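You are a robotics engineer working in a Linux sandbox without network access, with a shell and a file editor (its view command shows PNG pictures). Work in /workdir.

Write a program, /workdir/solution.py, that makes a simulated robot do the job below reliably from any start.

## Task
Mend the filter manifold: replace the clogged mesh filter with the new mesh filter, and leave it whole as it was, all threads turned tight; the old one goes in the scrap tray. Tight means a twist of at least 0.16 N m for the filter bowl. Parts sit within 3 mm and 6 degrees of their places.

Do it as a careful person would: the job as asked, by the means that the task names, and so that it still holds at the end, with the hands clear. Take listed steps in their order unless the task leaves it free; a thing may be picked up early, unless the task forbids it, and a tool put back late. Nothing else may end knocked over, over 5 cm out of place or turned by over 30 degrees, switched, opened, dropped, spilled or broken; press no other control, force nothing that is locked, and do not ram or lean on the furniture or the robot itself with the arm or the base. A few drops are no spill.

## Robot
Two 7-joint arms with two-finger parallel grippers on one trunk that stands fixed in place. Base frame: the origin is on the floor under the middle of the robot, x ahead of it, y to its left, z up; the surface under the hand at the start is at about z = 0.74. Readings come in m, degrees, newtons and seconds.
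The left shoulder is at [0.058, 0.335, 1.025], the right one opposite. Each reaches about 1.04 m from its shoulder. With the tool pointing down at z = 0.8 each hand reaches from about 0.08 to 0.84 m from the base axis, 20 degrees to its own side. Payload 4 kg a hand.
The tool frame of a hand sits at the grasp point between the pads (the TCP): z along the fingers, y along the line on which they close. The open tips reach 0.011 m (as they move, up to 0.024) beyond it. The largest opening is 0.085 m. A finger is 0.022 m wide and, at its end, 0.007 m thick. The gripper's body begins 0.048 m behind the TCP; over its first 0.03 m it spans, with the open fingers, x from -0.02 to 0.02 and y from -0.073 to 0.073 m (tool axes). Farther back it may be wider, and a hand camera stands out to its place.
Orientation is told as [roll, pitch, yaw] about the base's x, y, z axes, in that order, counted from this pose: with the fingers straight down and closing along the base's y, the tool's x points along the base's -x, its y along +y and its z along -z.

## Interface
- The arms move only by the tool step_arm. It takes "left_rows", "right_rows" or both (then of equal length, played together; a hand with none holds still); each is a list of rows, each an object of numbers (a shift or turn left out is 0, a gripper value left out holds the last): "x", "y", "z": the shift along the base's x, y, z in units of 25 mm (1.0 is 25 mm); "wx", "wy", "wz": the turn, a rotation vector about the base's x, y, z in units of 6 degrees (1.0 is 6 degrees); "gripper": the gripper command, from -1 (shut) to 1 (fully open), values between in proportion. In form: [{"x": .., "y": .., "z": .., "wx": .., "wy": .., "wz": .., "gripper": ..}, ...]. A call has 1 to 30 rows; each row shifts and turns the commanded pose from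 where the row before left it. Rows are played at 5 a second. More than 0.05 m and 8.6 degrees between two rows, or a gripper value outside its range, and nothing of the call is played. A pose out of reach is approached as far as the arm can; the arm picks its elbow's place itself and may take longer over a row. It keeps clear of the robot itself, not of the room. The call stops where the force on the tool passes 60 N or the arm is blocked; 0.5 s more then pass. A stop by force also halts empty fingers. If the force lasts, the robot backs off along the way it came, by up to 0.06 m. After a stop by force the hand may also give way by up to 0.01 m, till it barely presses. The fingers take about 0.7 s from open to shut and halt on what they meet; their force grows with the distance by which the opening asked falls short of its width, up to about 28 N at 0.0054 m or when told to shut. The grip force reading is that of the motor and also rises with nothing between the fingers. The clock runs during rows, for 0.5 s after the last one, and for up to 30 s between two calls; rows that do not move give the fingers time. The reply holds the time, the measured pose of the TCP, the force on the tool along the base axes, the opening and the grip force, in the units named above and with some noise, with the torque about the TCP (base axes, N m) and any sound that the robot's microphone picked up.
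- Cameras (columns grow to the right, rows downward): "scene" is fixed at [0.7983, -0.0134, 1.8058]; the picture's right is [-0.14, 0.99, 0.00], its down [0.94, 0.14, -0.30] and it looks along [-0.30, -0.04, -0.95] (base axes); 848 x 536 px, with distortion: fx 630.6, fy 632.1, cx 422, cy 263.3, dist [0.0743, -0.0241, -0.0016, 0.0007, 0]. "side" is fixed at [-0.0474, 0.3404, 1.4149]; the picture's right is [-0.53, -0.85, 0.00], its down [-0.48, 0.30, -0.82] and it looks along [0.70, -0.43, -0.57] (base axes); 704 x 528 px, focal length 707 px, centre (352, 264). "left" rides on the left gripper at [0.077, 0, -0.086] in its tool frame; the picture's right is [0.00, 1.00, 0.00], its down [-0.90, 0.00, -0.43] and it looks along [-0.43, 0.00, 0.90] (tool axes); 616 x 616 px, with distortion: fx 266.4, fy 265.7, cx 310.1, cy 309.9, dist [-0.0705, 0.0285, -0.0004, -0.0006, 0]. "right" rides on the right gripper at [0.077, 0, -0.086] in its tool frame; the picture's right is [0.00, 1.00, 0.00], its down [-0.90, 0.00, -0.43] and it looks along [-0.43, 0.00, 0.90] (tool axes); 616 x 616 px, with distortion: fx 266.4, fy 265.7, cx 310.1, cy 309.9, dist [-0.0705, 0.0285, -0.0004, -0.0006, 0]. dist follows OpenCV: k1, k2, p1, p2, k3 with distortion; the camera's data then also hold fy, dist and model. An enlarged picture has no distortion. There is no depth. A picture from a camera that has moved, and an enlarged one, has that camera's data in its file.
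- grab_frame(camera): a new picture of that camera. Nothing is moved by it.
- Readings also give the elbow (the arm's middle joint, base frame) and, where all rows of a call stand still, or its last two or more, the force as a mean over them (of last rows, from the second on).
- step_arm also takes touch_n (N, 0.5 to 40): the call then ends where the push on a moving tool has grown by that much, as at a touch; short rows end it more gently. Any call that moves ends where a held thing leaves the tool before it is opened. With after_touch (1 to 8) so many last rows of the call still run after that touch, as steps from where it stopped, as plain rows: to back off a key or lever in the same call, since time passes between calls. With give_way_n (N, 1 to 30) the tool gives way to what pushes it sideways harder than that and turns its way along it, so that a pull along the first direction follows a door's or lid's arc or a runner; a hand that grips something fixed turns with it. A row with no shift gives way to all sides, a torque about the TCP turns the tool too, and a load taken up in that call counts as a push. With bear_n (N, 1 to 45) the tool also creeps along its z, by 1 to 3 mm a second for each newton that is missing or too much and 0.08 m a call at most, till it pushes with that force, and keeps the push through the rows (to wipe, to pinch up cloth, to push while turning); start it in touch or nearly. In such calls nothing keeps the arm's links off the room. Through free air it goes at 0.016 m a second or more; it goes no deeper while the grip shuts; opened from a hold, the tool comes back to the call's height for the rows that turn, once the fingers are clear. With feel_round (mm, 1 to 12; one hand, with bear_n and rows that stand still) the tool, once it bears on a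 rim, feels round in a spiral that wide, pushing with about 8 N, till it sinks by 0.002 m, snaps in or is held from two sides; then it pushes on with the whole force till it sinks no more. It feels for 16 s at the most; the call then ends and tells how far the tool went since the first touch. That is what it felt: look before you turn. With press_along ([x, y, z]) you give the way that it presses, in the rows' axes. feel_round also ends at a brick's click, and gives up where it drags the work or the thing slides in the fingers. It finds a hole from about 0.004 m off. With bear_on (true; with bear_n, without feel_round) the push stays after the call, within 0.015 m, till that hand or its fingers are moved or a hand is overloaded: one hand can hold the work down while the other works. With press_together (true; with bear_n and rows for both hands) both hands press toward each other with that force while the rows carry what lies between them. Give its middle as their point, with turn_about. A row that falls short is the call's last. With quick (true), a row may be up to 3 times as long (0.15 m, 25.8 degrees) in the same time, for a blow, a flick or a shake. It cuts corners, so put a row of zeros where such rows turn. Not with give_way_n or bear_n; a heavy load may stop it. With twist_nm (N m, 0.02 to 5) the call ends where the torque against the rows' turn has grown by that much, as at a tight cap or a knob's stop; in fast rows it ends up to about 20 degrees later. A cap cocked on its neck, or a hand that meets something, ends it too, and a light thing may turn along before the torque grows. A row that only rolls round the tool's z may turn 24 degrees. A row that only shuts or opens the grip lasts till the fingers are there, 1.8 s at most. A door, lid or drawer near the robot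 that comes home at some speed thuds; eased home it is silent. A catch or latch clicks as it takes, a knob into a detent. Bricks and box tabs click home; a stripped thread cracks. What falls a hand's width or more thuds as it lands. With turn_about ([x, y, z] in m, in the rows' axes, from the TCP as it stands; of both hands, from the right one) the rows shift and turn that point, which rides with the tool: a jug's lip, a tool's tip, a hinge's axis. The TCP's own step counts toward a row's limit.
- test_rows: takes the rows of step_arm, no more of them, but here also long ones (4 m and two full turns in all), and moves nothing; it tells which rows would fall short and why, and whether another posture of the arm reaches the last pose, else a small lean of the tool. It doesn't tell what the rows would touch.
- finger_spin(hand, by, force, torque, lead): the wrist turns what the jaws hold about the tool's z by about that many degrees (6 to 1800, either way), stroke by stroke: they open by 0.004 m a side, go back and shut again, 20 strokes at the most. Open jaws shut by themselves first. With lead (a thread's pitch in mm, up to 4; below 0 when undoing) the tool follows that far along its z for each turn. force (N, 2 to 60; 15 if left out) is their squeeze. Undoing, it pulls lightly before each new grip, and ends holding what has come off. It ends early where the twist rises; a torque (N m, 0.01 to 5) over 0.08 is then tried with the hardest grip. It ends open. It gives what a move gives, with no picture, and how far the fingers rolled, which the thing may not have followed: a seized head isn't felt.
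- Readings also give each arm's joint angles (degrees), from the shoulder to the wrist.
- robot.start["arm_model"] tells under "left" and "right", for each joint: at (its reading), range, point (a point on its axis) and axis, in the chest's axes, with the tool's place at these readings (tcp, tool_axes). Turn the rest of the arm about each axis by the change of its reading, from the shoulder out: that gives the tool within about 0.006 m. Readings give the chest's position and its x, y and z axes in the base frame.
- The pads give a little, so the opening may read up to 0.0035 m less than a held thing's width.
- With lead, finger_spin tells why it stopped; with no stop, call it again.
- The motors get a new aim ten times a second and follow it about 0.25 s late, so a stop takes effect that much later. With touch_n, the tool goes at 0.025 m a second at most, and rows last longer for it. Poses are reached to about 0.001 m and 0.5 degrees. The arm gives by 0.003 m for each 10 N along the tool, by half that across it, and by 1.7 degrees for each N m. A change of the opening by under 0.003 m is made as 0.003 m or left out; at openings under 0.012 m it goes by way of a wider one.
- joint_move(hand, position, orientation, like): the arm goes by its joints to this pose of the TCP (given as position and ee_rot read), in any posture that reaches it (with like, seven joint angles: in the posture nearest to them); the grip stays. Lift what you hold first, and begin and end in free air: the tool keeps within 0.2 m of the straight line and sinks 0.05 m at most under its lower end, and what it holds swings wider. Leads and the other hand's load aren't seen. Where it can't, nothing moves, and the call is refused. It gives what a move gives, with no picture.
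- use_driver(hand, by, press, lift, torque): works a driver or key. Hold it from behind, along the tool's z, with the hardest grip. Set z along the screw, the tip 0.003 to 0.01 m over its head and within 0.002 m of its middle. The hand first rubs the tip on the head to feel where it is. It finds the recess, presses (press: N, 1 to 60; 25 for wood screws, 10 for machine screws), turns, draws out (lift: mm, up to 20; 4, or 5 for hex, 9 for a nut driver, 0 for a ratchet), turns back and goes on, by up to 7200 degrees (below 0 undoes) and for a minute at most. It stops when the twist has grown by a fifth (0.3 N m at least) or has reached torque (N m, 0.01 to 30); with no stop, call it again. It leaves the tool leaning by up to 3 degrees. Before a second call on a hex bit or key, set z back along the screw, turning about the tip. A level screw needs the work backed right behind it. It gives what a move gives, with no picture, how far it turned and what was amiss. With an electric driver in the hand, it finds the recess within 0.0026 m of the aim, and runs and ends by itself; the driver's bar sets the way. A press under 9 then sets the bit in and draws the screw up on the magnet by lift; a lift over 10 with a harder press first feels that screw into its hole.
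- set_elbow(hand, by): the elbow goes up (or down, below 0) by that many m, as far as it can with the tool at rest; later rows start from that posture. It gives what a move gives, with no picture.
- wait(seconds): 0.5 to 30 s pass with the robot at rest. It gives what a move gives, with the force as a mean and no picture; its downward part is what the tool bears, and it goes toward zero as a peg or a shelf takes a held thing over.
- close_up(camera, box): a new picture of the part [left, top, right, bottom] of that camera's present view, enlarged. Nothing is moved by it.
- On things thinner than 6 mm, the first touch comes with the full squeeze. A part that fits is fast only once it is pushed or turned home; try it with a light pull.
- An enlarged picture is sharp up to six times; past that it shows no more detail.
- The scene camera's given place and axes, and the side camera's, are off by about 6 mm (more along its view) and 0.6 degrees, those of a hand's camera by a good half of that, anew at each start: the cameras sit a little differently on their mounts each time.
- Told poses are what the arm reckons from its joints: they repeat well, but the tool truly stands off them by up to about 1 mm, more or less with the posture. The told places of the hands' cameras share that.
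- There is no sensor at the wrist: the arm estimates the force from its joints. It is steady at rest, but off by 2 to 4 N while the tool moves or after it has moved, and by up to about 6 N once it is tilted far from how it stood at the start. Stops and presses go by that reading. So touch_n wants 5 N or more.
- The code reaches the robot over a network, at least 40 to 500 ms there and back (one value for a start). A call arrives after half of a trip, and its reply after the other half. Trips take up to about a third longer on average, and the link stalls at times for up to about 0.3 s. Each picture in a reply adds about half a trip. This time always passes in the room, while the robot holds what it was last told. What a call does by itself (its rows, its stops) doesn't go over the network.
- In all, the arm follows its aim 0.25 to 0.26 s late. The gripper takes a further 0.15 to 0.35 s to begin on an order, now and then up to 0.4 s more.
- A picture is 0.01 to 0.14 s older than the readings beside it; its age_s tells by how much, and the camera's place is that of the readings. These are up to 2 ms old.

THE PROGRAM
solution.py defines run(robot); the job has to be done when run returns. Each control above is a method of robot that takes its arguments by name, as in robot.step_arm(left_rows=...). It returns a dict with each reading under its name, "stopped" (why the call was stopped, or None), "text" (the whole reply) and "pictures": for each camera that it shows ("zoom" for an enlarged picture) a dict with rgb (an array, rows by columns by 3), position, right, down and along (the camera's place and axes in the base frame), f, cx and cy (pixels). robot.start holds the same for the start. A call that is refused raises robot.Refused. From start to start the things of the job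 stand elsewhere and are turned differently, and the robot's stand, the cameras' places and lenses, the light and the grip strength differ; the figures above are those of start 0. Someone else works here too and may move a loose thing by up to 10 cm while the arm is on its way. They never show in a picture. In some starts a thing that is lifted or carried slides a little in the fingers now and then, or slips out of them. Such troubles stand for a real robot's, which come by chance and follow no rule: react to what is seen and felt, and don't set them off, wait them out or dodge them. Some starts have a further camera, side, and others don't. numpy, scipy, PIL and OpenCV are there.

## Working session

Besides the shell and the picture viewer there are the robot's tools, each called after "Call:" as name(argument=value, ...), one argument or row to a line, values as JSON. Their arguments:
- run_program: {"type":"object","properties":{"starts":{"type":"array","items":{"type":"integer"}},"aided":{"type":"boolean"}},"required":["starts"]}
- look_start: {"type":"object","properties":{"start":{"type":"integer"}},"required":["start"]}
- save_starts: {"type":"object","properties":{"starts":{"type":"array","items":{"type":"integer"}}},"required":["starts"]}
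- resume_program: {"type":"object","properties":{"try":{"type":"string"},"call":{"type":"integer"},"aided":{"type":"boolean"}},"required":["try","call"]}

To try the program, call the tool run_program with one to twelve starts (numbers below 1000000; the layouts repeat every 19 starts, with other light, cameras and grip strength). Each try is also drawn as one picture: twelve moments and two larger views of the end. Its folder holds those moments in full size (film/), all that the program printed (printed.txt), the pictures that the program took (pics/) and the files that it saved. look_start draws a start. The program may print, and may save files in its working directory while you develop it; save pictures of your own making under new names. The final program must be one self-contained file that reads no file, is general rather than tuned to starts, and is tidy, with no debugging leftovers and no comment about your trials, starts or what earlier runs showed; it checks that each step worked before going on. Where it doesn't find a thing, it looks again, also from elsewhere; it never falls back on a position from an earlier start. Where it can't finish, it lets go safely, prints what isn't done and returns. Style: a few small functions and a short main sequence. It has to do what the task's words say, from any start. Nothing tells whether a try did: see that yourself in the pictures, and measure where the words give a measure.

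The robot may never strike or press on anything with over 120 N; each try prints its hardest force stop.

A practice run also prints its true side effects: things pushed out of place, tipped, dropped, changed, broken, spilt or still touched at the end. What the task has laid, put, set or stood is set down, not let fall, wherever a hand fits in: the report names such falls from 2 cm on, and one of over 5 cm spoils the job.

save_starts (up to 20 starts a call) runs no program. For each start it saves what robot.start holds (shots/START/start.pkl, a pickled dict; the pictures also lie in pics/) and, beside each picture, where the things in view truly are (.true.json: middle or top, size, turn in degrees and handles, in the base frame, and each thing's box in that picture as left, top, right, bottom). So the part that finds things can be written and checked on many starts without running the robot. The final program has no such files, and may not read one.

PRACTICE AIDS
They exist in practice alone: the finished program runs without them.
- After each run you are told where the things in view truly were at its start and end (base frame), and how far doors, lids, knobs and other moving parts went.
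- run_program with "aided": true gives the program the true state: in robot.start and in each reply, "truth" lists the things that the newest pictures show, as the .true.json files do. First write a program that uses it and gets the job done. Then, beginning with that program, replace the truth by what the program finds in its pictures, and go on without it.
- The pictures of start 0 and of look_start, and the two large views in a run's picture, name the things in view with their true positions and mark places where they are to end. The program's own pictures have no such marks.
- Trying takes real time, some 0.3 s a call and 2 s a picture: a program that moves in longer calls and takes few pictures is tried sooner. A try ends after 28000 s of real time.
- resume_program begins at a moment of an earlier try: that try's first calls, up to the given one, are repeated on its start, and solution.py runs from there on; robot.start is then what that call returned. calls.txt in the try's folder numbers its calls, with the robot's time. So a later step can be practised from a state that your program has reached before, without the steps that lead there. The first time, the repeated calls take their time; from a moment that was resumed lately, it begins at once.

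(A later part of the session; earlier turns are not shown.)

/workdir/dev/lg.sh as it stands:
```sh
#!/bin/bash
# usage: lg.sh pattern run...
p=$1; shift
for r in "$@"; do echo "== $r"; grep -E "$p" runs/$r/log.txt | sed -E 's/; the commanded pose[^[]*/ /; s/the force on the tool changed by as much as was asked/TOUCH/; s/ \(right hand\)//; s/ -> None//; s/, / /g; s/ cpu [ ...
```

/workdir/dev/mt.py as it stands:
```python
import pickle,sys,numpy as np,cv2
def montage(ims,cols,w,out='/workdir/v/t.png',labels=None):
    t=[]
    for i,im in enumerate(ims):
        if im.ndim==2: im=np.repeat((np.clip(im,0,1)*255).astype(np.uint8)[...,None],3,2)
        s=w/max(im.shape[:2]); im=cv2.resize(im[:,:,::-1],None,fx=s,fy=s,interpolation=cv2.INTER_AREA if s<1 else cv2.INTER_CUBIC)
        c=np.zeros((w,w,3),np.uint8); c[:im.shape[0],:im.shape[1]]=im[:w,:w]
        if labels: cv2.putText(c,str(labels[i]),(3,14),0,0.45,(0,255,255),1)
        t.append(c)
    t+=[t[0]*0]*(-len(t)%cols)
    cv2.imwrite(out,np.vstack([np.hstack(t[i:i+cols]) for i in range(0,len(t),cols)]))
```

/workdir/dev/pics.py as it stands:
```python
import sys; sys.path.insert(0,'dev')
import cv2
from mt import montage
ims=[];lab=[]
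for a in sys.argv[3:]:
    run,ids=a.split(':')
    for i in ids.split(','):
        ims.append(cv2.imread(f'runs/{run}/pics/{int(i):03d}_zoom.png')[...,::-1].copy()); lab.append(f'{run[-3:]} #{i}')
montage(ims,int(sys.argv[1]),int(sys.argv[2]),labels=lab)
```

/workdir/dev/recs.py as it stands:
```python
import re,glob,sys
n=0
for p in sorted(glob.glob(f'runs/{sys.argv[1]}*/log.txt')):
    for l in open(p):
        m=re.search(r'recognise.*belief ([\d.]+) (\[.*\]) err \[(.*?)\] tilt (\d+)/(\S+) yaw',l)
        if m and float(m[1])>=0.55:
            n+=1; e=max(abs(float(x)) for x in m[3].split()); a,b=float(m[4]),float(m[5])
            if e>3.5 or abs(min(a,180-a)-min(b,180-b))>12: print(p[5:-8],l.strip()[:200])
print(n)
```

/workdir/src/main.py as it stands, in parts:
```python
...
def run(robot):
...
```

Call:
run_program(
  starts=[158,159,160,161,162,163,164,165,166,167,168,169],
  aided=true,
)

```text
start 158: the program ran to its end; ended at 940 s after 410 calls; force stops 0; side effects: none; picture: runs/028_start158/film.png
truly, at the start (base frame, m): new mesh filter middle [0.812, -0.29, 0.778], turned 50.0 degrees; filter bowl middle [0.625, -0.035, 0.841], turned -90.0 degrees; scrap tray top [0.645, 0.195, 0.743], turned -90.0 degrees; scrap tray middle [0.645, 0.195, 0.755], turned -90.0 degrees
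truly, at the end (base frame, m): new mesh filter middle [0.625, -0.034, 0.826], turned 50.0 degrees; filter bowl middle [0.625, -0.035, 0.841], turned -165.0 degrees; clogged mesh filter middle [0.621, 0.17, 0.782], turned -60.0 degrees; scrap tray top [0.645, 0.195, 0.743], turned -90.0 degrees
Trying again: the filter bowl slipped out.
Done: the new filter is in, the bowl is tight and the old filter is in the scrap tray.

start 159: the program ran to its end; ended at 1013 s after 436 calls; force stops 0; side effects: none; picture: runs/028_start159/film.png
truly, at the start (base frame, m): new mesh filter middle [0.648, -0.254, 0.778], turned 30.0 degrees; filter bowl middle [0.575, -0.135, 0.841], turned -90.0 degrees; scrap tray top [0.595, 0.095, 0.743], turned -90.0 degrees; scrap tray middle [0.595, 0.095, 0.755], turned -90.0 degrees
truly, at the end (base frame, m): new mesh filter middle [0.574, -0.135, 0.826], turned 30.0 degrees; filter bowl middle [0.575, -0.135, 0.841], turned -83.0 degrees; clogged mesh filter middle [0.62, 0.095, 0.757], turned 179.0 degrees; scrap tray top [0.595, 0.096, 0.743], turned -90.0 degrees
Trying again: the clogged mesh filter slipped out.
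Trying again: the clogged mesh filter slipped out.
Trying again: the clogged mesh filter is not at its place.
Trying again: the jaws missed the filter spring.
Trying again: the filter bowl is not at its place.
Done: the new filter is in, the bowl is tight and the old filter is in the scrap tray.

start 160: the program ran to its end; ended at 758 s after 339 calls; force stops 0; side effects: none; picture: runs/028_start160/film.png
truly, at the start (base frame, m): new mesh filter middle [0.634, -0.173, 0.778], turned 2.0 degrees; filter bowl middle [0.575, 0.015, 0.841], turned -90.0 degrees; scrap tray top [0.595, 0.245, 0.743], turned -90.0 degrees; scrap tray middle [0.595, 0.245, 0.755], turned -90.0 degrees
truly, at the end (base frame, m): new mesh filter middle [0.575, 0.016, 0.826], turned 2.0 degrees; filter bowl middle [0.575, 0.015, 0.841], turned -133.0 degrees; clogged mesh filter middle [0.564, 0.246, 0.757], turned -179.0 degrees; scrap tray top [0.595, 0.246, 0.743], turned -91.0 degrees
Trying again: the clogged mesh filter slipped out.
Trying again: the clogged mesh filter is not at its place.
Done: the new filter is in, the bowl is tight and the old filter is in the scrap tray.

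start 161: the program ran to its end; ended at 669 s after 281 calls; force stops 0; side effects: none; picture: runs/028_start161/film.png
truly, at the start (base frame, m): new mesh filter middle [0.487, -0.078, 0.778], turned 74.0 degrees; filter bowl middle [0.525, 0.015, 0.841], turned -90.0 degrees; scrap tray top [0.545, 0.245, 0.743], turned -90.0 degrees; scrap tray middle [0.545, 0.245, 0.755], turned -90.0 degrees
truly, at the end (base frame, m): new mesh filter middle [0.525, 0.016, 0.826], turned 89.0 degrees; filter bowl middle [0.525, 0.015, 0.841], turned -98.0 degrees; clogged mesh filter middle [0.545, 0.244, 0.782], turned -60.0 degrees; scrap tray top [0.545, 0.245, 0.743], turned -90.0 degrees
Done: the new filter is in, the bowl is tight and the old filter is in the scrap tray.

start 162: the program ran to its end; ended at 819 s after 538 calls; force stops 0; side effects: mf bowl on the floor; picture: runs/028_start162/film.png
truly, at the start (base frame, m): new mesh filter middle [0.602, -0.118, 0.778], turned 69.0 degrees; filter bowl middle [0.675, -0.135, 0.841], turned -90.0 degrees; scrap tray top [0.695, 0.095, 0.743], turned -90.0 degrees
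truly, at the end (base frame, m): new mesh filter middle [0.614, -0.029, 0.753], turned -4.0 degrees; filter spring middle [0.675, -0.135, 0.874], turned -90.0 degrees; filter bowl middle [0.312, 0.095, 0.024], turned -84.0 degrees; clogged mesh filter middle [0.675, -0.135, 0.826], turned -90.0 degrees; scrap tray top [0.695, 0.095, 0.743], turned -90.0 degrees
Trying again: the filter bowl slipped out.
Stopped: the filter bowl is nowhere in reach. Not done: take off the bowl and the spring; put the clogged filter in the scrap tray; fit the new filter, the spring and the bowl, turned tight.

start 163: the program ran to its end; ended at 755 s after 397 calls; force stops 0; side effects: none; picture: runs/028_start163/film.png
truly, at the start (base frame, m): new mesh filter middle [0.648, -0.151, 0.778], turned -133.0 degrees; filter bowl middle [0.575, -0.135, 0.841], turned -90.0 degrees; scrap tray top [0.595, 0.095, 0.743], turned -90.0 degrees; scrap tray middle [0.595, 0.095, 0.755], turned -90.0 degrees
truly, at the end (base frame, m): new mesh filter middle [0.575, -0.134, 0.826], turned -133.0 degrees; filter bowl middle [0.575, -0.135, 0.841], turned -84.0 degrees; clogged mesh filter middle [0.595, 0.096, 0.757], turned 0.0 degrees; scrap tray top [0.595, 0.095, 0.743], turned -90.0 degrees
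Trying again: the clogged mesh filter slipped out.
Trying again: the clogged mesh filter slipped out.
Done: the new filter is in, the bowl is tight and the old filter is in the scrap tray.

start 164: the program ran to its end; ended at 637 s after 315 calls; force stops 0; side effects: none; picture: runs/028_start164/film.png
truly, at the start (base frame, m): new mesh filter middle [0.693, -0.14, 0.778], turned 12.0 degrees; filter bowl middle [0.575, 0.065, 0.841], turned -90.0 degrees; scrap tray top [0.595, 0.295, 0.743], turned -90.0 degrees; scrap tray middle [0.595, 0.295, 0.755], turned -90.0 degrees
truly, at the end (base frame, m): new mesh filter middle [0.574, 0.065, 0.826], turned 27.0 degrees; filter bowl middle [0.575, 0.065, 0.841], turned -128.0 degrees; clogged mesh filter middle [0.595, 0.27, 0.782], turned -60.0 degrees; scrap tray top [0.595, 0.295, 0.743], turned -90.0 degrees
Trying again: the filter bowl is not at its place.
Done: the new filter is in, the bowl is tight and the old filter is in the scrap tray.

start 165: the program ran to its end; ended at 898 s after 416 calls; force stops 0; side effects: none; picture: runs/028_start165/film.png
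truly, at the start (base frame, m): new mesh filter middle [0.529, -0.175, 0.778], turned -7.0 degrees; filter bowl middle [0.625, 0.015, 0.841], turned -90.0 degrees; scrap tray top [0.645, 0.245, 0.743], turned -90.0 degrees
truly, at the end (base frame, m): new mesh filter middle [0.626, 0.015, 0.826], turned -8.0 degrees; filter bowl middle [0.625, 0.015, 0.841], turned -132.0 degrees; clogged mesh filter middle [0.62, 0.243, 0.757], turned -75.0 degrees; scrap tray top [0.645, 0.245, 0.743], turned -90.0 degrees
Trying again: the clogged mesh filter slipped out.
Trying again: the clogged mesh filter slipped out.
Trying again: the clogged mesh filter slipped out.
Trying again: the jaws missed the filter spring.
Done: the new filter is in, the bowl is tight and the old filter is in the scrap tray.

start 166: the program ran to its end; ended at 776 s after 389 calls; force stops 0; side effects: none; picture: runs/028_start166/film.png
truly, at the start (base frame, m): new mesh filter middle [0.534, -0.131, 0.778], turned -97.0 degrees; filter bowl middle [0.525, -0.035, 0.841], turned -90.0 degrees; scrap tray top [0.545, 0.195, 0.743], turned -90.0 degrees; scrap tray middle [0.545, 0.195, 0.755], turned -90.0 degrees
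truly, at the end (base frame, m): new mesh filter middle [0.525, -0.036, 0.826], turned -90.0 degrees; filter bowl middle [0.525, -0.035, 0.841], turned -61.0 degrees; clogged mesh filter middle [0.562, 0.171, 0.757], turned -180.0 degrees; scrap tray top [0.545, 0.195, 0.743], turned -90.0 degrees
Trying again: the filter bowl slipped out.
Trying again: the clogged mesh filter slipped out.
Trying again: the clogged mesh filter is not at its place.
Trying again: the filter bowl is not at its place.
Done: the new filter is in, the bowl is tight and the old filter is in the scrap tray.

start 167: the program ran to its end; ended at 600 s after 308 calls; force stops 0; side effects: none; picture: runs/028_start167/film.png
truly, at the start (base frame, m): new mesh filter middle [0.387, -0.07, 0.778], turned -49.0 degrees; filter bowl middle [0.525, -0.035, 0.841], turned -90.0 degrees; scrap tray top [0.545, 0.195, 0.743], turned -90.0 degrees; scrap tray middle [0.545, 0.195, 0.755], turned -90.0 degrees
truly, at the end (base frame, m): new mesh filter middle [0.526, -0.035, 0.826], turned -91.0 degrees; filter bowl middle [0.525, -0.035, 0.841], turned -92.0 degrees; clogged mesh filter middle [0.521, 0.195, 0.782], turned -73.0 degrees; scrap tray top [0.545, 0.195, 0.743], turned -90.0 degrees
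Trying again: the filter spring slipped out.
Trying again: the clogged mesh filter slipped out.
Done: the new filter is in, the bowl is tight and the old filter is in the scrap tray.

start 168: the program ran to its end; ended at 974 s after 471 calls; force stops 0; side effects: none; picture: runs/028_start168/film.png
truly, at the start (base frame, m): new mesh filter middle [0.618, 0.056, 0.778], turned -55.0 degrees; filter bowl middle [0.525, -0.035, 0.841], turned -90.0 degrees; scrap tray top [0.545, 0.195, 0.743], turned -90.0 degrees; scrap tray middle [0.545, 0.195, 0.755], turned -90.0 degrees
truly, at the end (base frame, m): new mesh filter middle [0.525, -0.035, 0.826], turned -69.0 degrees; filter bowl middle [0.525, -0.035, 0.841], turned -91.0 degrees; clogged mesh filter middle [0.498, 0.215, 0.757], turned -2.0 degrees; scrap tray top [0.545, 0.195, 0.743], turned -90.0 degrees
Trying again: the clogged mesh filter slipped out.
Trying again: the clogged mesh filter slipped out.
Done: the new filter is in, the bowl is tight and the old filter is in the scrap tray.

start 169: the program ran to its end; ended at 1063 s after 485 calls; force stops 0; side effects: none; picture: runs/028_start169/film.png
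truly, at the start (base frame, m): new mesh filter middle [0.581, -0.159, 0.778], turned 63.0 degrees; filter bowl middle [0.575, -0.035, 0.841], turned -90.0 degrees; scrap tray top [0.595, 0.195, 0.743], turned -90.0 degrees; scrap tray middle [0.595, 0.195, 0.755], turned -90.0 degrees
truly, at the end (base frame, m): new mesh filter middle [0.575, -0.035, 0.826], turned 62.0 degrees; filter bowl middle [0.575, -0.035, 0.841], turned -105.0 degrees; clogged mesh filter middle [0.601, 0.195, 0.757], turned 0.0 degrees; scrap tray top [0.595, 0.195, 0.743], turned -90.0 degrees
Trying again: the filter bowl slipped out.
Trying again: the clogged mesh filter slipped out.
Trying again: the clogged mesh filter is not at its place.
Done: the new filter is in, the bowl is tight and the old filter is in the scrap tray.
```

```bash
cd /workdir && cp src/main.py solution.py; W=190 dev/lg.sh 'DROP|STOP|pick|set_down|recognise|find |choose' 028_start162 | head -40; python dev/recs.py 028; grep -c DROP runs/028*/log.txt
```

```text
== 028_start162
 recognise #9 P([.6748 -.1347 .841]|[. . 1.000]) belief 0.83 [(0.83 1.0) (0.77 1.0) (0.77 1.0) (0.84 1.0)] err [-0.2 0.3 0. ] tilt 0/0
53 find bowl [.75 -.135 .74] 
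 recognise #14 P([.6016 -.117 .7791]|[. . 1.000]) belief 0.87 [(0.86 1.0) (0.86 1.0) (0.85 1.0) (0.87 1.0)] err [-0.4 1. 1.1] tilt 0/0
90 find new [.6748 -.1347 .] 
222/377 choose bowl set aside -> (right,([.6749 -.1348 .8801 345 .],0.0683,[.5248 -.1947 .74],300,0)) 
235/396 pick bowl ([.6749 -.1348 .8801 345 .],0.0683,[.5248 -.1947 .74],300,0) gap 0.0439
DROP filter bowl ([0.283 0.077 0.066] 40 -37.0)
 STOP step_arm INJECTED drop of filter bowl [.5547 -.1831 .8812] [-0.8 -0.2 -1.0] -0.06
241/409 set_down [.5248 -.1947 .74] 300 0 -> EXC the filter bowl slipped out 
 recognise #61 P([.9451 -.4738 .7402]|[-1.000 -.02 .09]) belief 0.57 [(0.14 1.0) (0.7 0.42) (0.69 0.82) (0.6 0.77)] err [ 633.1 -568.8 716.2] tilt 85/91
 recognise #65 P([.9421 -.4816 .7458]|[-.98 .2 -.07]) belief 0.60 [(0.16 1.0) (0.62 0.8) (0.57 1.0) (0.67 0.89)] err [ 630.1 -576.6 721.8] tilt 94/91
 recognise #70 P([.944 -.4741 .7407]|[-.98 .03 -.2]) belief 0.62 [(0.2 1.0) (0.72 0.59) (0.7 1.0) (0.63 0.7)] err [ 632. -569.1 716.7] tilt 101/91
 recognise #128 P([.9412 -.4785 .745]|[-.99 .14 -.]) belief 0.65 [(0.15 1.0) (0.65 1.0) (0.64 1.0) (0.66 0.65)] err [ 629.2 -573.5 721. ] tilt 90/91
 recognise #137 P([.9436 -.4792 .7531]|[.96 -.08 .26]) belief 0.54 [(0.22 0.35) (0.67 0.73) (0.65 0.67) (0.66 0.63)] err [ 631.6 -574.2 729.1] tilt 75/91
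801 find bowl [.5547 -.1831 .8812] -> EXC the filter bowl is nowhere in reach 
028_start158 recognise #56 P([.279 .003 .7937]|[-.39 -.67 .63]) belief 0.76 [(0.86, 1.0), (0.65, 1.0), (0.35, 1.0), (0.39, 0.71)] err [-8.   5.  29.7] tilt 51/91 yaw -120/167.0
028_start162 recognise #61 P([.9451 -.4738 .7402]|[-1.000 -.02 .09]) belief 0.57 [(0.14, 1.0), (0.7, 0.42), (0.69, 0.82), (0.6, 0.77)] err [ 633.1 -568.8  716.2] tilt 85/91 yaw -179/-84.0
028_start162 recognise #65 P([.9421 -.4816 .7458]|[-.98 .2 -.07]) belief 0.60 [(0.16, 1.0), (0.62, 0.8), (0.57, 1.0), (0.67, 0.89)] err [ 630.1 -576.6  721.8] tilt 94/91 yaw 168/-84.0
028_start162 recognise #70 P([.944 -.4741 .7407]|[-.98 .03 -.2]) belief 0.62 [(0.2, 1.0), (0.72, 0.59), (0.7, 1.0), (0.63, 0.7)] err [ 632.  -569.1  716.7] tilt 101/91 yaw 178/-84.0
028_start162 recognise #128 P([.9412 -.4785 .745]|[-.99 .14 -.]) belief 0.65 [(0.15, 1.0), (0.65, 1.0), (0.64, 1.0), (0.66, 0.65)] err [ 629.2 -573.5  721. ] tilt 90/91 yaw 172/-84.0
028_start165 recognise #61 P([.359 .0456 .7509]|[.99 -.16 .]) belief 0.63 [(0.16, 1.0), (0.0, 0.38), (0.92, 1.0), (0.33, 1.0)] err [-3.   0.6  0.9] tilt 90/0 yaw -9/-90.0
76
runs/028_start158/log.txt:1
runs/028_start159/log.txt:2
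runs/028_start160/log.txt:1
runs/028_start161/log.txt:0
runs/028_start162/log.txt:1
runs/028_start163/log.txt:2
runs/028_start164/log.txt:0
runs/028_start165/log.txt:2
runs/028_start166/log.txt:2
runs/028_start167/log.txt:2
runs/028_start168/log.txt:2
runs/028_start169/log.txt:2
```

View /workdir/runs/028_start162/film.png

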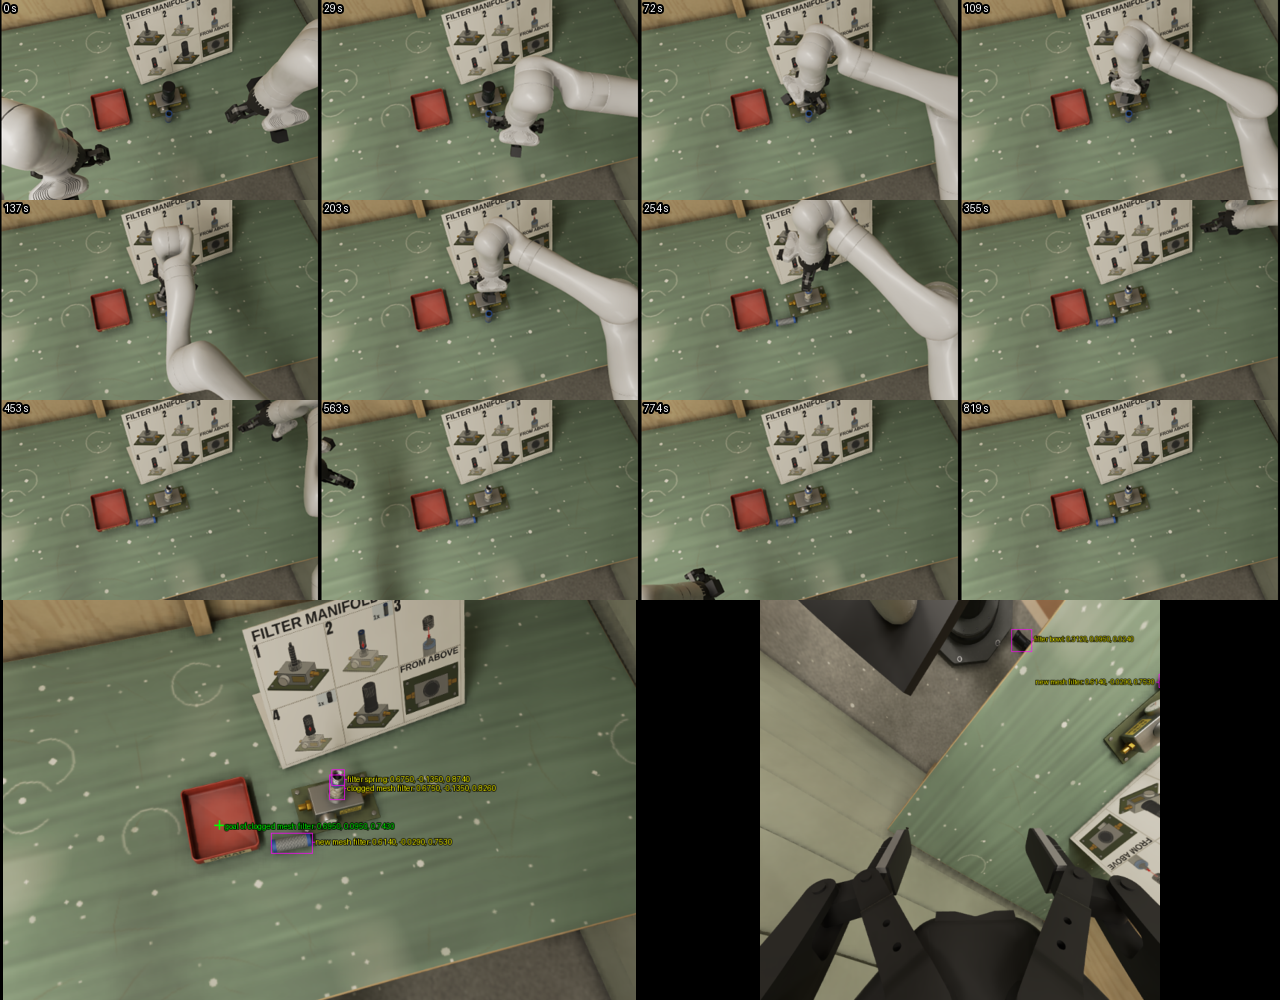

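```bash
cd /workdir && cmp src/main.py solution.py && echo same && (python -m pyflakes solution.py 2>&1 | head -3); grep -n "truth\|open(\|inject\|hooks\|pickle" solution.py; wc -l solution.py
```

```text
same
python3.13: No module named pyflakes
1362 solution.py
```

Call:
run_program(
  starts=[170,171,172,173,174,175,176,177,178,179,180,181],
)

```text
start 170: the program ran to its end; ended at 571 s after 285 calls; force stops 0; side effects: none; picture: runs/029_start170/film.png
truly, at the start (base frame, m): new mesh filter middle [0.449, -0.069, 0.778], turned -48.0 degrees; filter bowl middle [0.575, -0.035, 0.841], turned -90.0 degrees; scrap tray top [0.595, 0.195, 0.743], turned -90.0 degrees; scrap tray middle [0.595, 0.195, 0.755], turned -90.0 degrees
truly, at the end (base frame, m): new mesh filter middle [0.575, -0.035, 0.826], turned -47.0 degrees; filter bowl middle [0.575, -0.035, 0.841], turned -106.0 degrees; clogged mesh filter middle [0.594, 0.194, 0.782], turned -60.0 degrees; scrap tray top [0.595, 0.195, 0.743], turned -90.0 degrees
Done: the new filter is in, the bowl is tight and the old filter is in the scrap tray.

start 171: the program ran to its end; ended at 554 s after 280 calls; force stops 0; side effects: none; picture: runs/029_start171/film.png
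truly, at the start (base frame, m): new mesh filter middle [0.644, -0.089, 0.778], turned 151.0 degrees; filter bowl middle [0.575, -0.035, 0.841], turned -90.0 degrees; scrap tray top [0.595, 0.195, 0.743], turned -90.0 degrees
truly, at the end (base frame, m): new mesh filter middle [0.576, -0.035, 0.826], turned 136.0 degrees; filter bowl middle [0.575, -0.035, 0.841], turned -92.0 degrees; clogged mesh filter middle [0.594, 0.195, 0.782], turned -60.0 degrees; scrap tray top [0.595, 0.195, 0.743], turned -90.0 degrees
Done: the new filter is in, the bowl is tight and the old filter is in the scrap tray.

start 172: the program ran to its end; ended at 590 s after 297 calls; force stops 0; side effects: none; picture: runs/029_start172/film.png
truly, at the start (base frame, m): new mesh filter middle [0.704, 0.015, 0.778], turned 133.0 degrees; filter bowl middle [0.625, -0.035, 0.841], turned -90.0 degrees; scrap tray top [0.645, 0.195, 0.743], turned -90.0 degrees
truly, at the end (base frame, m): new mesh filter middle [0.626, -0.035, 0.826], turned 133.0 degrees; filter bowl middle [0.625, -0.035, 0.841], turned -119.0 degrees; clogged mesh filter middle [0.621, 0.17, 0.782], turned -60.0 degrees; scrap tray top [0.645, 0.195, 0.743], turned -90.0 degrees
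Done: the new filter is in, the bowl is tight and the old filter is in the scrap tray.

start 173: the program ran to its end; ended at 573 s after 281 calls; force stops 0; side effects: none; picture: runs/029_start173/film.png
truly, at the start (base frame, m): new mesh filter middle [0.387, -0.109, 0.778], turned -125.0 degrees; filter bowl middle [0.525, -0.035, 0.841], turned -90.0 degrees; scrap tray top [0.545, 0.195, 0.743], turned -90.0 degrees; scrap tray middle [0.545, 0.195, 0.755], turned -90.0 degrees
truly, at the end (base frame, m): new mesh filter middle [0.526, -0.035, 0.826], turned -125.0 degrees; filter bowl middle [0.525, -0.035, 0.841], turned -103.0 degrees; clogged mesh filter middle [0.52, 0.195, 0.782], turned -90.0 degrees; scrap tray top [0.545, 0.195, 0.743], turned -90.0 degrees
Done: the new filter is in, the bowl is tight and the old filter is in the scrap tray.

start 174: the program ran to its end; ended at 673 s after 294 calls; force stops 0; side effects: none; picture: runs/029_start174/film.png
truly, at the start (base frame, m): new mesh filter middle [0.703, 0.097, 0.778], turned 17.0 degrees; filter bowl middle [0.675, -0.035, 0.841], turned -90.0 degrees; scrap tray top [0.695, 0.195, 0.743], turned -90.0 degrees; scrap tray middle [0.695, 0.195, 0.755], turned -90.0 degrees
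truly, at the end (base frame, m): new mesh filter middle [0.674, -0.035, 0.826], turned 0.0 degrees; filter bowl middle [0.675, -0.035, 0.841], turned -114.0 degrees; clogged mesh filter middle [0.669, 0.195, 0.782], turned -75.0 degrees; scrap tray top [0.695, 0.195, 0.743], turned -90.0 degrees
Done: the new filter is in, the bowl is tight and the old filter is in the scrap tray.

start 175: the program ran to its end; ended at 607 s after 275 calls; force stops 0; side effects: none; picture: runs/029_start175/film.png
truly, at the start (base frame, m): new mesh filter middle [0.459, -0.132, 0.778], turned 12.0 degrees; filter bowl middle [0.525, -0.085, 0.841], turned -90.0 degrees; scrap tray top [0.545, 0.145, 0.743], turned -90.0 degrees; scrap tray middle [0.545, 0.145, 0.755], turned -90.0 degrees
truly, at the end (base frame, m): new mesh filter middle [0.525, -0.085, 0.826], turned -3.0 degrees; filter bowl middle [0.525, -0.085, 0.841], turned -88.0 degrees; clogged mesh filter middle [0.544, 0.144, 0.782], turned -90.0 degrees; scrap tray top [0.545, 0.145, 0.743], turned -90.0 degrees
Done: the new filter is in, the bowl is tight and the old filter is in the scrap tray.

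start 176: the program ran to its end; ended at 720 s after 350 calls; force stops 0; side effects: none; picture: runs/029_start176/film.png
truly, at the start (base frame, m): new mesh filter middle [0.683, -0.271, 0.778], turned -27.0 degrees; filter bowl middle [0.625, -0.035, 0.841], turned -90.0 degrees; scrap tray top [0.645, 0.195, 0.743], turned -90.0 degrees
truly, at the end (base frame, m): new mesh filter middle [0.626, -0.035, 0.826], turned -18.0 degrees; filter bowl middle [0.625, -0.035, 0.841], turned -121.0 degrees; clogged mesh filter middle [0.621, 0.171, 0.782], turned -60.0 degrees; scrap tray top [0.645, 0.195, 0.743], turned -90.0 degrees
Trying again: the new mesh filter slipped out.
Trying again: the filter bowl is not at its place.
Done: the new filter is in, the bowl is tight and the old filter is in the scrap tray.

start 177: the program ran to its end; ended at 640 s after 322 calls; force stops 0; side effects: none; picture: runs/029_start177/film.png
truly, at the start (base frame, m): new mesh filter middle [0.812, -0.29, 0.778], turned 50.0 degrees; filter bowl middle [0.625, -0.035, 0.841], turned -90.0 degrees; scrap tray top [0.645, 0.195, 0.743], turned -90.0 degrees; scrap tray middle [0.645, 0.195, 0.755], turned -90.0 degrees
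truly, at the end (base frame, m): new mesh filter middle [0.624, -0.035, 0.826], turned 51.0 degrees; filter bowl middle [0.625, -0.035, 0.841], turned -133.0 degrees; clogged mesh filter middle [0.618, 0.17, 0.782], turned -60.0 degrees; scrap tray top [0.645, 0.195, 0.743], turned -90.0 degrees
Done: the new filter is in, the bowl is tight and the old filter is in the scrap tray.

start 178: the program ran to its end; ended at 555 s after 277 calls; force stops 0; side effects: none; picture: runs/029_start178/film.png
truly, at the start (base frame, m): new mesh filter middle [0.648, -0.253, 0.778], turned 30.0 degrees; filter bowl middle [0.575, -0.135, 0.841], turned -90.0 degrees; scrap tray top [0.595, 0.095, 0.743], turned -90.0 degrees; scrap tray middle [0.595, 0.095, 0.755], turned -90.0 degrees
truly, at the end (base frame, m): new mesh filter middle [0.576, -0.135, 0.826], turned 30.0 degrees; filter bowl middle [0.575, -0.135, 0.841], turned -84.0 degrees; clogged mesh filter middle [0.596, 0.095, 0.782], turned -90.0 degrees; scrap tray top [0.595, 0.095, 0.743], turned -90.0 degrees
Done: the new filter is in, the bowl is tight and the old filter is in the scrap tray.

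start 179: the program ran to its end; ended at 545 s after 285 calls; force stops 0; side effects: none; picture: runs/029_start179/film.png
truly, at the start (base frame, m): new mesh filter middle [0.634, -0.173, 0.778], turned 2.0 degrees; filter bowl middle [0.575, 0.015, 0.841], turned -90.0 degrees; scrap tray top [0.595, 0.245, 0.743], turned -90.0 degrees; scrap tray middle [0.595, 0.245, 0.755], turned -90.0 degrees
truly, at the end (base frame, m): new mesh filter middle [0.575, 0.015, 0.826], turned 2.0 degrees; filter bowl middle [0.575, 0.015, 0.841], turned -113.0 degrees; clogged mesh filter middle [0.57, 0.221, 0.782], turned -60.0 degrees; scrap tray top [0.595, 0.245, 0.743], turned -90.0 degrees
Done: the new filter is in, the bowl is tight and the old filter is in the scrap tray.

start 180: the program ran to its end; ended at 759 s after 324 calls; force stops 0; side effects: none; picture: runs/029_start180/film.png
truly, at the start (base frame, m): new mesh filter middle [0.487, -0.078, 0.778], turned 74.0 degrees; filter bowl middle [0.525, 0.015, 0.841], turned -90.0 degrees; scrap tray top [0.545, 0.245, 0.743], turned -90.0 degrees; scrap tray middle [0.545, 0.245, 0.755], turned -90.0 degrees
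truly, at the end (base frame, m): new mesh filter middle [0.525, 0.015, 0.826], turned 90.0 degrees; filter bowl middle [0.525, 0.015, 0.841], turned -98.0 degrees; clogged mesh filter middle [0.546, 0.22, 0.782], turned -75.0 degrees; scrap tray top [0.545, 0.245, 0.743], turned -90.0 degrees
Trying again: the jaws missed the filter spring.
Done: the new filter is in, the bowl is tight and the old filter is in the scrap tray.

start 181: the program ran to its end; ended at 689 s after 331 calls; force stops 0; side effects: none; picture: runs/029_start181/film.png
truly, at the start (base frame, m): new mesh filter middle [0.602, -0.118, 0.778], turned 69.0 degrees; filter bowl middle [0.675, -0.135, 0.841], turned -90.0 degrees; scrap tray top [0.695, 0.095, 0.743], turned -90.0 degrees
truly, at the end (base frame, m): new mesh filter middle [0.675, -0.135, 0.826], turned 69.0 degrees; filter bowl middle [0.675, -0.135, 0.841], turned -136.0 degrees; clogged mesh filter middle [0.671, 0.096, 0.782], turned -128.0 degrees; scrap tray top [0.695, 0.095, 0.743], turned -90.0 degrees
Trying again: the clogged mesh filter did not come to rest where it should.
Done: the new filter is in, the bowl is tight and the old filter is in the scrap tray.
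```

```bash
cd /workdir; python - <<'E'
import glob,subprocess,os
a=[]
for s in (176,181):
    ids=[os.path.basename(p)[:3] for p in sorted(glob.glob(f'runs/029_start{s}/pics/*_zoom.png'))]
    ids=[i for i in ids if int(i)>150]
    print(len(ids)); a.append(f'029_start{s}:'+','.join(ids))
subprocess.run(['python','dev/pics.py','10','170']+a)
E
```

```text
34
33
```

View /workdir/v/t.png

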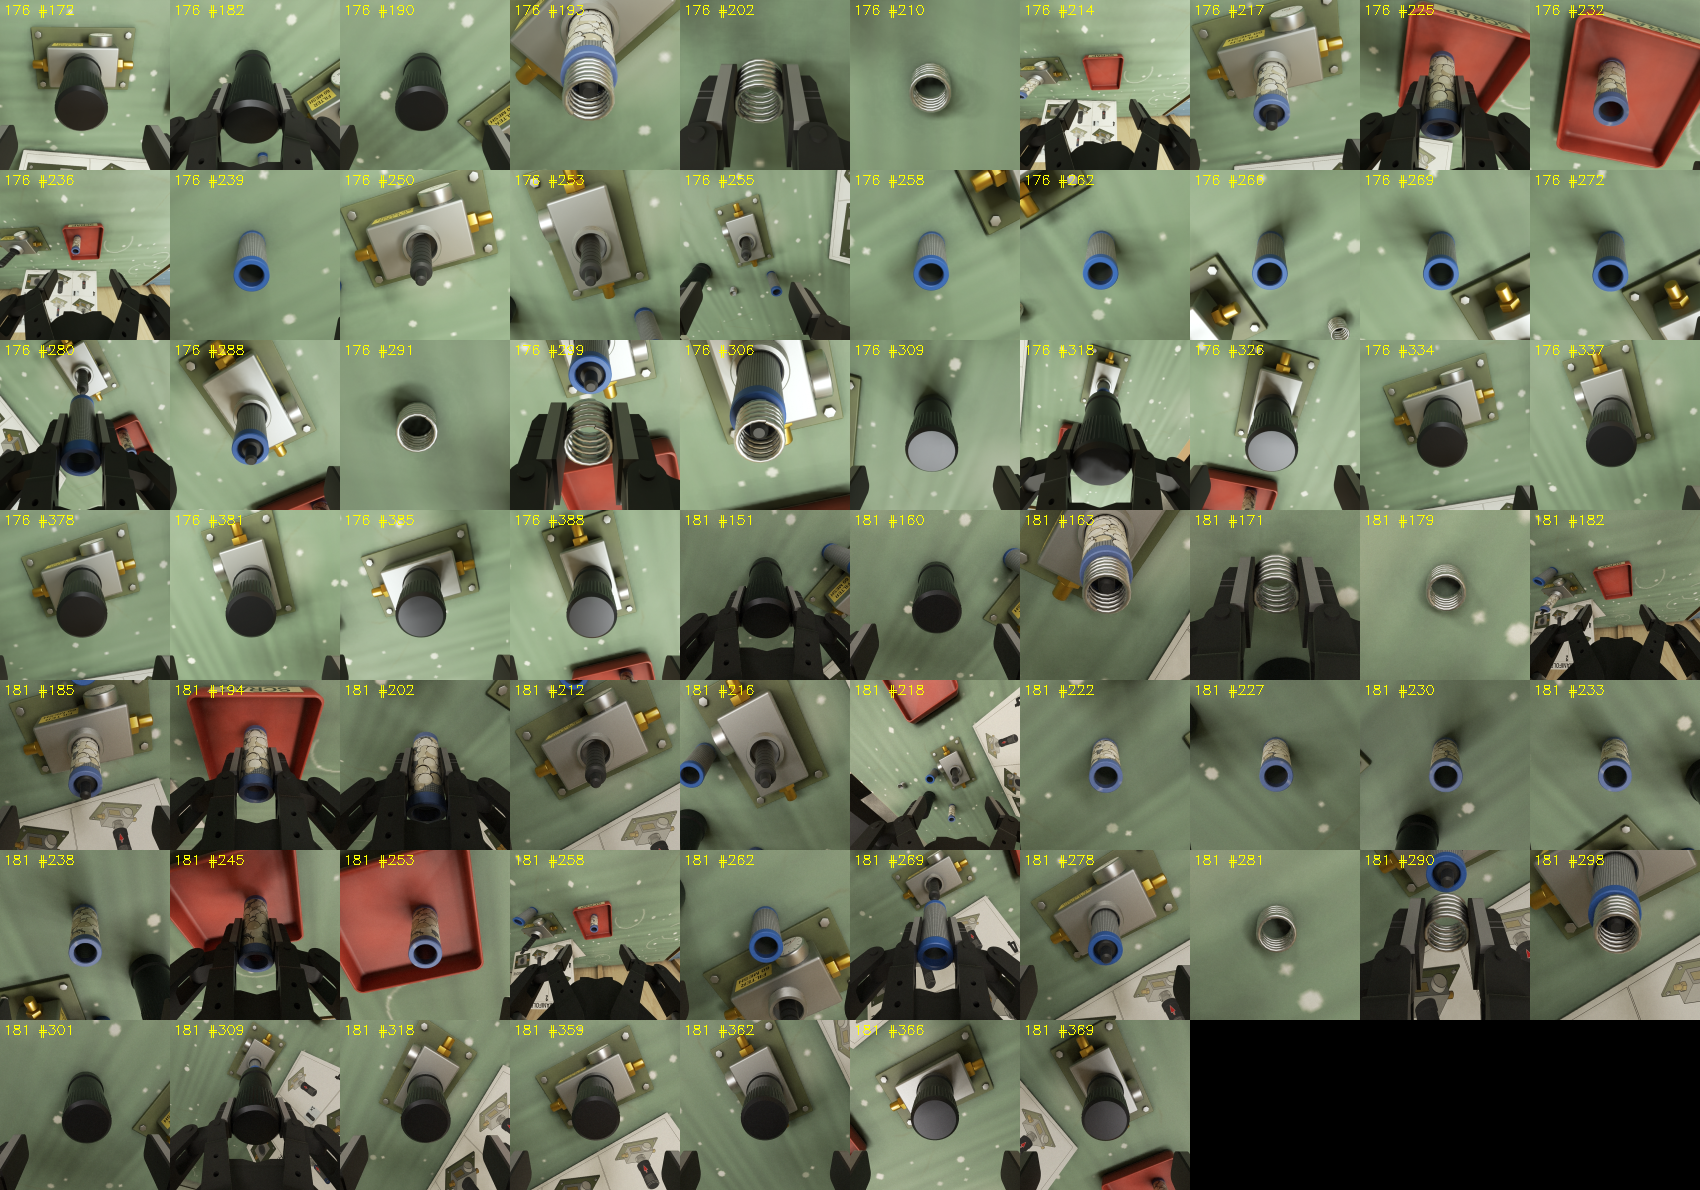

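Call:
run_program(
  starts=[182,183,184,185,186,187,188,189,190,191,192,193],
)

```text
start 182: the program ran to its end; ended at 639 s after 275 calls; force stops 0; side effects: none; picture: runs/030_start182/film.png
truly, at the start (base frame, m): new mesh filter middle [0.648, -0.151, 0.778], turned -133.0 degrees; filter bowl middle [0.575, -0.135, 0.841], turned -90.0 degrees; scrap tray top [0.595, 0.095, 0.743], turned -90.0 degrees; scrap tray middle [0.595, 0.095, 0.755], turned -90.0 degrees
truly, at the end (base frame, m): new mesh filter middle [0.575, -0.134, 0.826], turned -126.0 degrees; filter bowl middle [0.575, -0.135, 0.841], turned -89.0 degrees; clogged mesh filter middle [0.595, 0.096, 0.782], turned -90.0 degrees; scrap tray top [0.595, 0.095, 0.743], turned -90.0 degrees
Done: the new filter is in, the bowl is tight and the old filter is in the scrap tray.

start 183: the program ran to its end; ended at 596 s after 287 calls; force stops 0; side effects: none; picture: runs/030_start183/film.png
truly, at the start (base frame, m): new mesh filter middle [0.693, -0.14, 0.778], turned 12.0 degrees; filter bowl middle [0.575, 0.065, 0.841], turned -90.0 degrees; scrap tray top [0.595, 0.295, 0.743], turned -90.0 degrees
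truly, at the end (base frame, m): new mesh filter middle [0.575, 0.066, 0.826], turned 27.0 degrees; filter bowl middle [0.575, 0.065, 0.841], turned -120.0 degrees; clogged mesh filter middle [0.569, 0.296, 0.782], turned -60.0 degrees; scrap tray top [0.595, 0.295, 0.743], turned -90.0 degrees
Done: the new filter is in, the bowl is tight and the old filter is in the scrap tray.

start 184: the program ran to its end; ended at 661 s after 284 calls; force stops 0; side effects: none; picture: runs/030_start184/film.png
truly, at the start (base frame, m): new mesh filter middle [0.529, -0.175, 0.778], turned -7.0 degrees; filter bowl middle [0.625, 0.015, 0.841], turned -90.0 degrees; scrap tray top [0.645, 0.245, 0.743], turned -90.0 degrees
truly, at the end (base frame, m): new mesh filter middle [0.625, 0.016, 0.826], turned -9.0 degrees; filter bowl middle [0.625, 0.015, 0.841], turned -135.0 degrees; clogged mesh filter middle [0.646, 0.219, 0.782], turned -75.0 degrees; scrap tray top [0.645, 0.245, 0.743], turned -90.0 degrees
Done: the new filter is in, the bowl is tight and the old filter is in the scrap tray.

start 185: the program ran to its end; ended at 624 s after 333 calls; force stops 0; side effects: none; picture: runs/030_start185/film.png
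truly, at the start (base frame, m): new mesh filter middle [0.534, -0.131, 0.778], turned -97.0 degrees; filter bowl middle [0.525, -0.035, 0.841], turned -90.0 degrees; scrap tray top [0.545, 0.195, 0.743], turned -90.0 degrees; scrap tray middle [0.545, 0.195, 0.755], turned -90.0 degrees
truly, at the end (base frame, m): new mesh filter middle [0.525, -0.035, 0.826], turned -98.0 degrees; filter bowl middle [0.525, -0.035, 0.841], turned -90.0 degrees; clogged mesh filter middle [0.52, 0.195, 0.782], turned -90.0 degrees; scrap tray top [0.545, 0.195, 0.743], turned -90.0 degrees
Trying again: the jaws missed the filter spring.
Trying again: the filter bowl is not at its place.
Done: the new filter is in, the bowl is tight and the old filter is in the scrap tray.

start 186: the program ran to its end; ended at 667 s after 321 calls; force stops 0; side effects: none; picture: runs/030_start186/film.png
truly, at the start (base frame, m): new mesh filter middle [0.387, -0.07, 0.778], turned -49.0 degrees; filter bowl middle [0.525, -0.035, 0.841], turned -90.0 degrees; scrap tray top [0.545, 0.195, 0.743], turned -90.0 degrees; scrap tray middle [0.545, 0.195, 0.755], turned -90.0 degrees
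truly, at the end (base frame, m): new mesh filter middle [0.525, -0.035, 0.826], turned -79.0 degrees; filter bowl middle [0.525, -0.035, 0.841], turned -92.0 degrees; clogged mesh filter middle [0.546, 0.17, 0.782], turned -90.0 degrees; scrap tray top [0.545, 0.195, 0.743], turned -90.0 degrees
Trying again: the filter spring slipped out.
Trying again: the filter bowl is not at its place.
Done: the new filter is in, the bowl is tight and the old filter is in the scrap tray.

start 187: the program ran to its end; ended at 714 s after 364 calls; force stops 0; side effects: none; picture: runs/030_start187/film.png
truly, at the start (base frame, m): new mesh filter middle [0.618, 0.057, 0.778], turned -55.0 degrees; filter bowl middle [0.525, -0.035, 0.841], turned -90.0 degrees; scrap tray top [0.545, 0.195, 0.743], turned -90.0 degrees; scrap tray middle [0.545, 0.195, 0.755], turned -90.0 degrees
truly, at the end (base frame, m): new mesh filter middle [0.524, -0.035, 0.826], turned -70.0 degrees; filter bowl middle [0.525, -0.035, 0.841], turned -86.0 degrees; clogged mesh filter middle [0.52, 0.195, 0.782], turned -100.0 degrees; scrap tray top [0.545, 0.195, 0.743], turned -90.0 degrees
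Trying again: the filter bowl did not come to rest where it should.
Trying again: the jaws missed the filter spring.
Done: the new filter is in, the bowl is tight and the old filter is in the scrap tray.

start 188: the program ran to its end; ended at 1049 s after 629 calls; force stops 0; side effects: mf bowl on the floor; pressed on cp siding with the arm or base; picture: runs/030_start188/film.png
truly, at the start (base frame, m): new mesh filter middle [0.581, -0.159, 0.778], turned 63.0 degrees; filter bowl middle [0.575, -0.035, 0.841], turned -90.0 degrees; scrap tray top [0.595, 0.195, 0.743], turned -90.0 degrees; scrap tray middle [0.595, 0.195, 0.755], turned -90.0 degrees
truly, at the end (base frame, m): new mesh filter middle [0.581, -0.159, 0.778], turned 63.0 degrees; filter spring middle [0.575, -0.033, 0.874], turned -98.0 degrees; filter bowl middle [0.542, 0.022, 0.024], turned 90.0 degrees; clogged mesh filter middle [0.576, -0.034, 0.826], turned -90.0 degrees; scrap tray top [0.595, 0.195, 0.743], turned -90.0 degrees
Trying again: the filter bowl slipped out.
Stopped: the filter bowl is nowhere in reach. Not done: take off the bowl and the spring; put the clogged filter in the scrap tray; fit the new filter, the spring and the bowl, turned tight.

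start 189: the program ran to its end; ended at 604 s after 278 calls; force stops 0; side effects: none; picture: runs/030_start189/film.png
truly, at the start (base frame, m): new mesh filter middle [0.449, -0.069, 0.778], turned -48.0 degrees; filter bowl middle [0.575, -0.035, 0.841], turned -90.0 degrees; scrap tray top [0.595, 0.195, 0.743], turned -90.0 degrees; scrap tray middle [0.595, 0.195, 0.755], turned -90.0 degrees
truly, at the end (base frame, m): new mesh filter middle [0.575, -0.035, 0.826], turned -48.0 degrees; filter bowl middle [0.575, -0.035, 0.841], turned -90.0 degrees; clogged mesh filter middle [0.596, 0.195, 0.782], turned -60.0 degrees; scrap tray top [0.595, 0.195, 0.743], turned -90.0 degrees
Done: the new filter is in, the bowl is tight and the old filter is in the scrap tray.

start 190: the program ran to its end; ended at 543 s after 280 calls; force stops 0; side effects: none; picture: runs/030_start190/film.png
truly, at the start (base frame, m): new mesh filter middle [0.644, -0.089, 0.778], turned 151.0 degrees; filter bowl middle [0.575, -0.035, 0.841], turned -90.0 degrees; scrap tray top [0.595, 0.195, 0.743], turned -90.0 degrees; scrap tray middle [0.595, 0.195, 0.755], turned -90.0 degrees
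truly, at the end (base frame, m): new mesh filter middle [0.575, -0.035, 0.826], turned 136.0 degrees; filter bowl middle [0.575, -0.035, 0.841], turned -91.0 degrees; clogged mesh filter middle [0.596, 0.195, 0.782], turned -60.0 degrees; scrap tray top [0.595, 0.195, 0.743], turned -90.0 degrees
Done: the new filter is in, the bowl is tight and the old filter is in the scrap tray.

start 191: the program ran to its end; ended at 578 s after 300 calls; force stops 0; side effects: none; picture: runs/030_start191/film.png
truly, at the start (base frame, m): new mesh filter middle [0.704, 0.015, 0.778], turned 133.0 degrees; filter bowl middle [0.625, -0.035, 0.841], turned -90.0 degrees; scrap tray top [0.645, 0.195, 0.743], turned -90.0 degrees
truly, at the end (base frame, m): new mesh filter middle [0.624, -0.035, 0.826], turned 135.0 degrees; filter bowl middle [0.625, -0.035, 0.841], turned -132.0 degrees; clogged mesh filter middle [0.622, 0.171, 0.782], turned -59.0 degrees; scrap tray top [0.645, 0.195, 0.743], turned -90.0 degrees
Done: the new filter is in, the bowl is tight and the old filter is in the scrap tray.

start 192: the program ran to its end; ended at 590 s after 281 calls; force stops 0; side effects: none; picture: runs/030_start192/film.png
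truly, at the start (base frame, m): new mesh filter middle [0.387, -0.109, 0.778], turned -125.0 degrees; filter bowl middle [0.525, -0.035, 0.841], turned -90.0 degrees; scrap tray top [0.545, 0.195, 0.743], turned -90.0 degrees; scrap tray middle [0.545, 0.195, 0.755], turned -90.0 degrees
truly, at the end (base frame, m): new mesh filter middle [0.526, -0.035, 0.826], turned -125.0 degrees; filter bowl middle [0.525, -0.035, 0.841], turned -89.0 degrees; clogged mesh filter middle [0.52, 0.195, 0.782], turned -90.0 degrees; scrap tray top [0.545, 0.195, 0.743], turned -90.0 degrees
Done: the new filter is in, the bowl is tight and the old filter is in the scrap tray.

start 193: the program ran to its end; ended at 577 s after 288 calls; force stops 0; side effects: none; picture: runs/030_start193/film.png
truly, at the start (base frame, m): new mesh filter middle [0.703, 0.096, 0.778], turned 17.0 degrees; filter bowl middle [0.675, -0.035, 0.841], turned -90.0 degrees; scrap tray top [0.695, 0.195, 0.743], turned -90.0 degrees
truly, at the end (base frame, m): new mesh filter middle [0.676, -0.035, 0.826], turned 2.0 degrees; filter bowl middle [0.675, -0.035, 0.841], turned -119.0 degrees; clogged mesh filter middle [0.671, 0.194, 0.782], turned -75.0 degrees; scrap tray top [0.695, 0.195, 0.743], turned -90.0 degrees
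Done: the new filter is in, the bowl is tight and the old filter is in the scrap tray.
```

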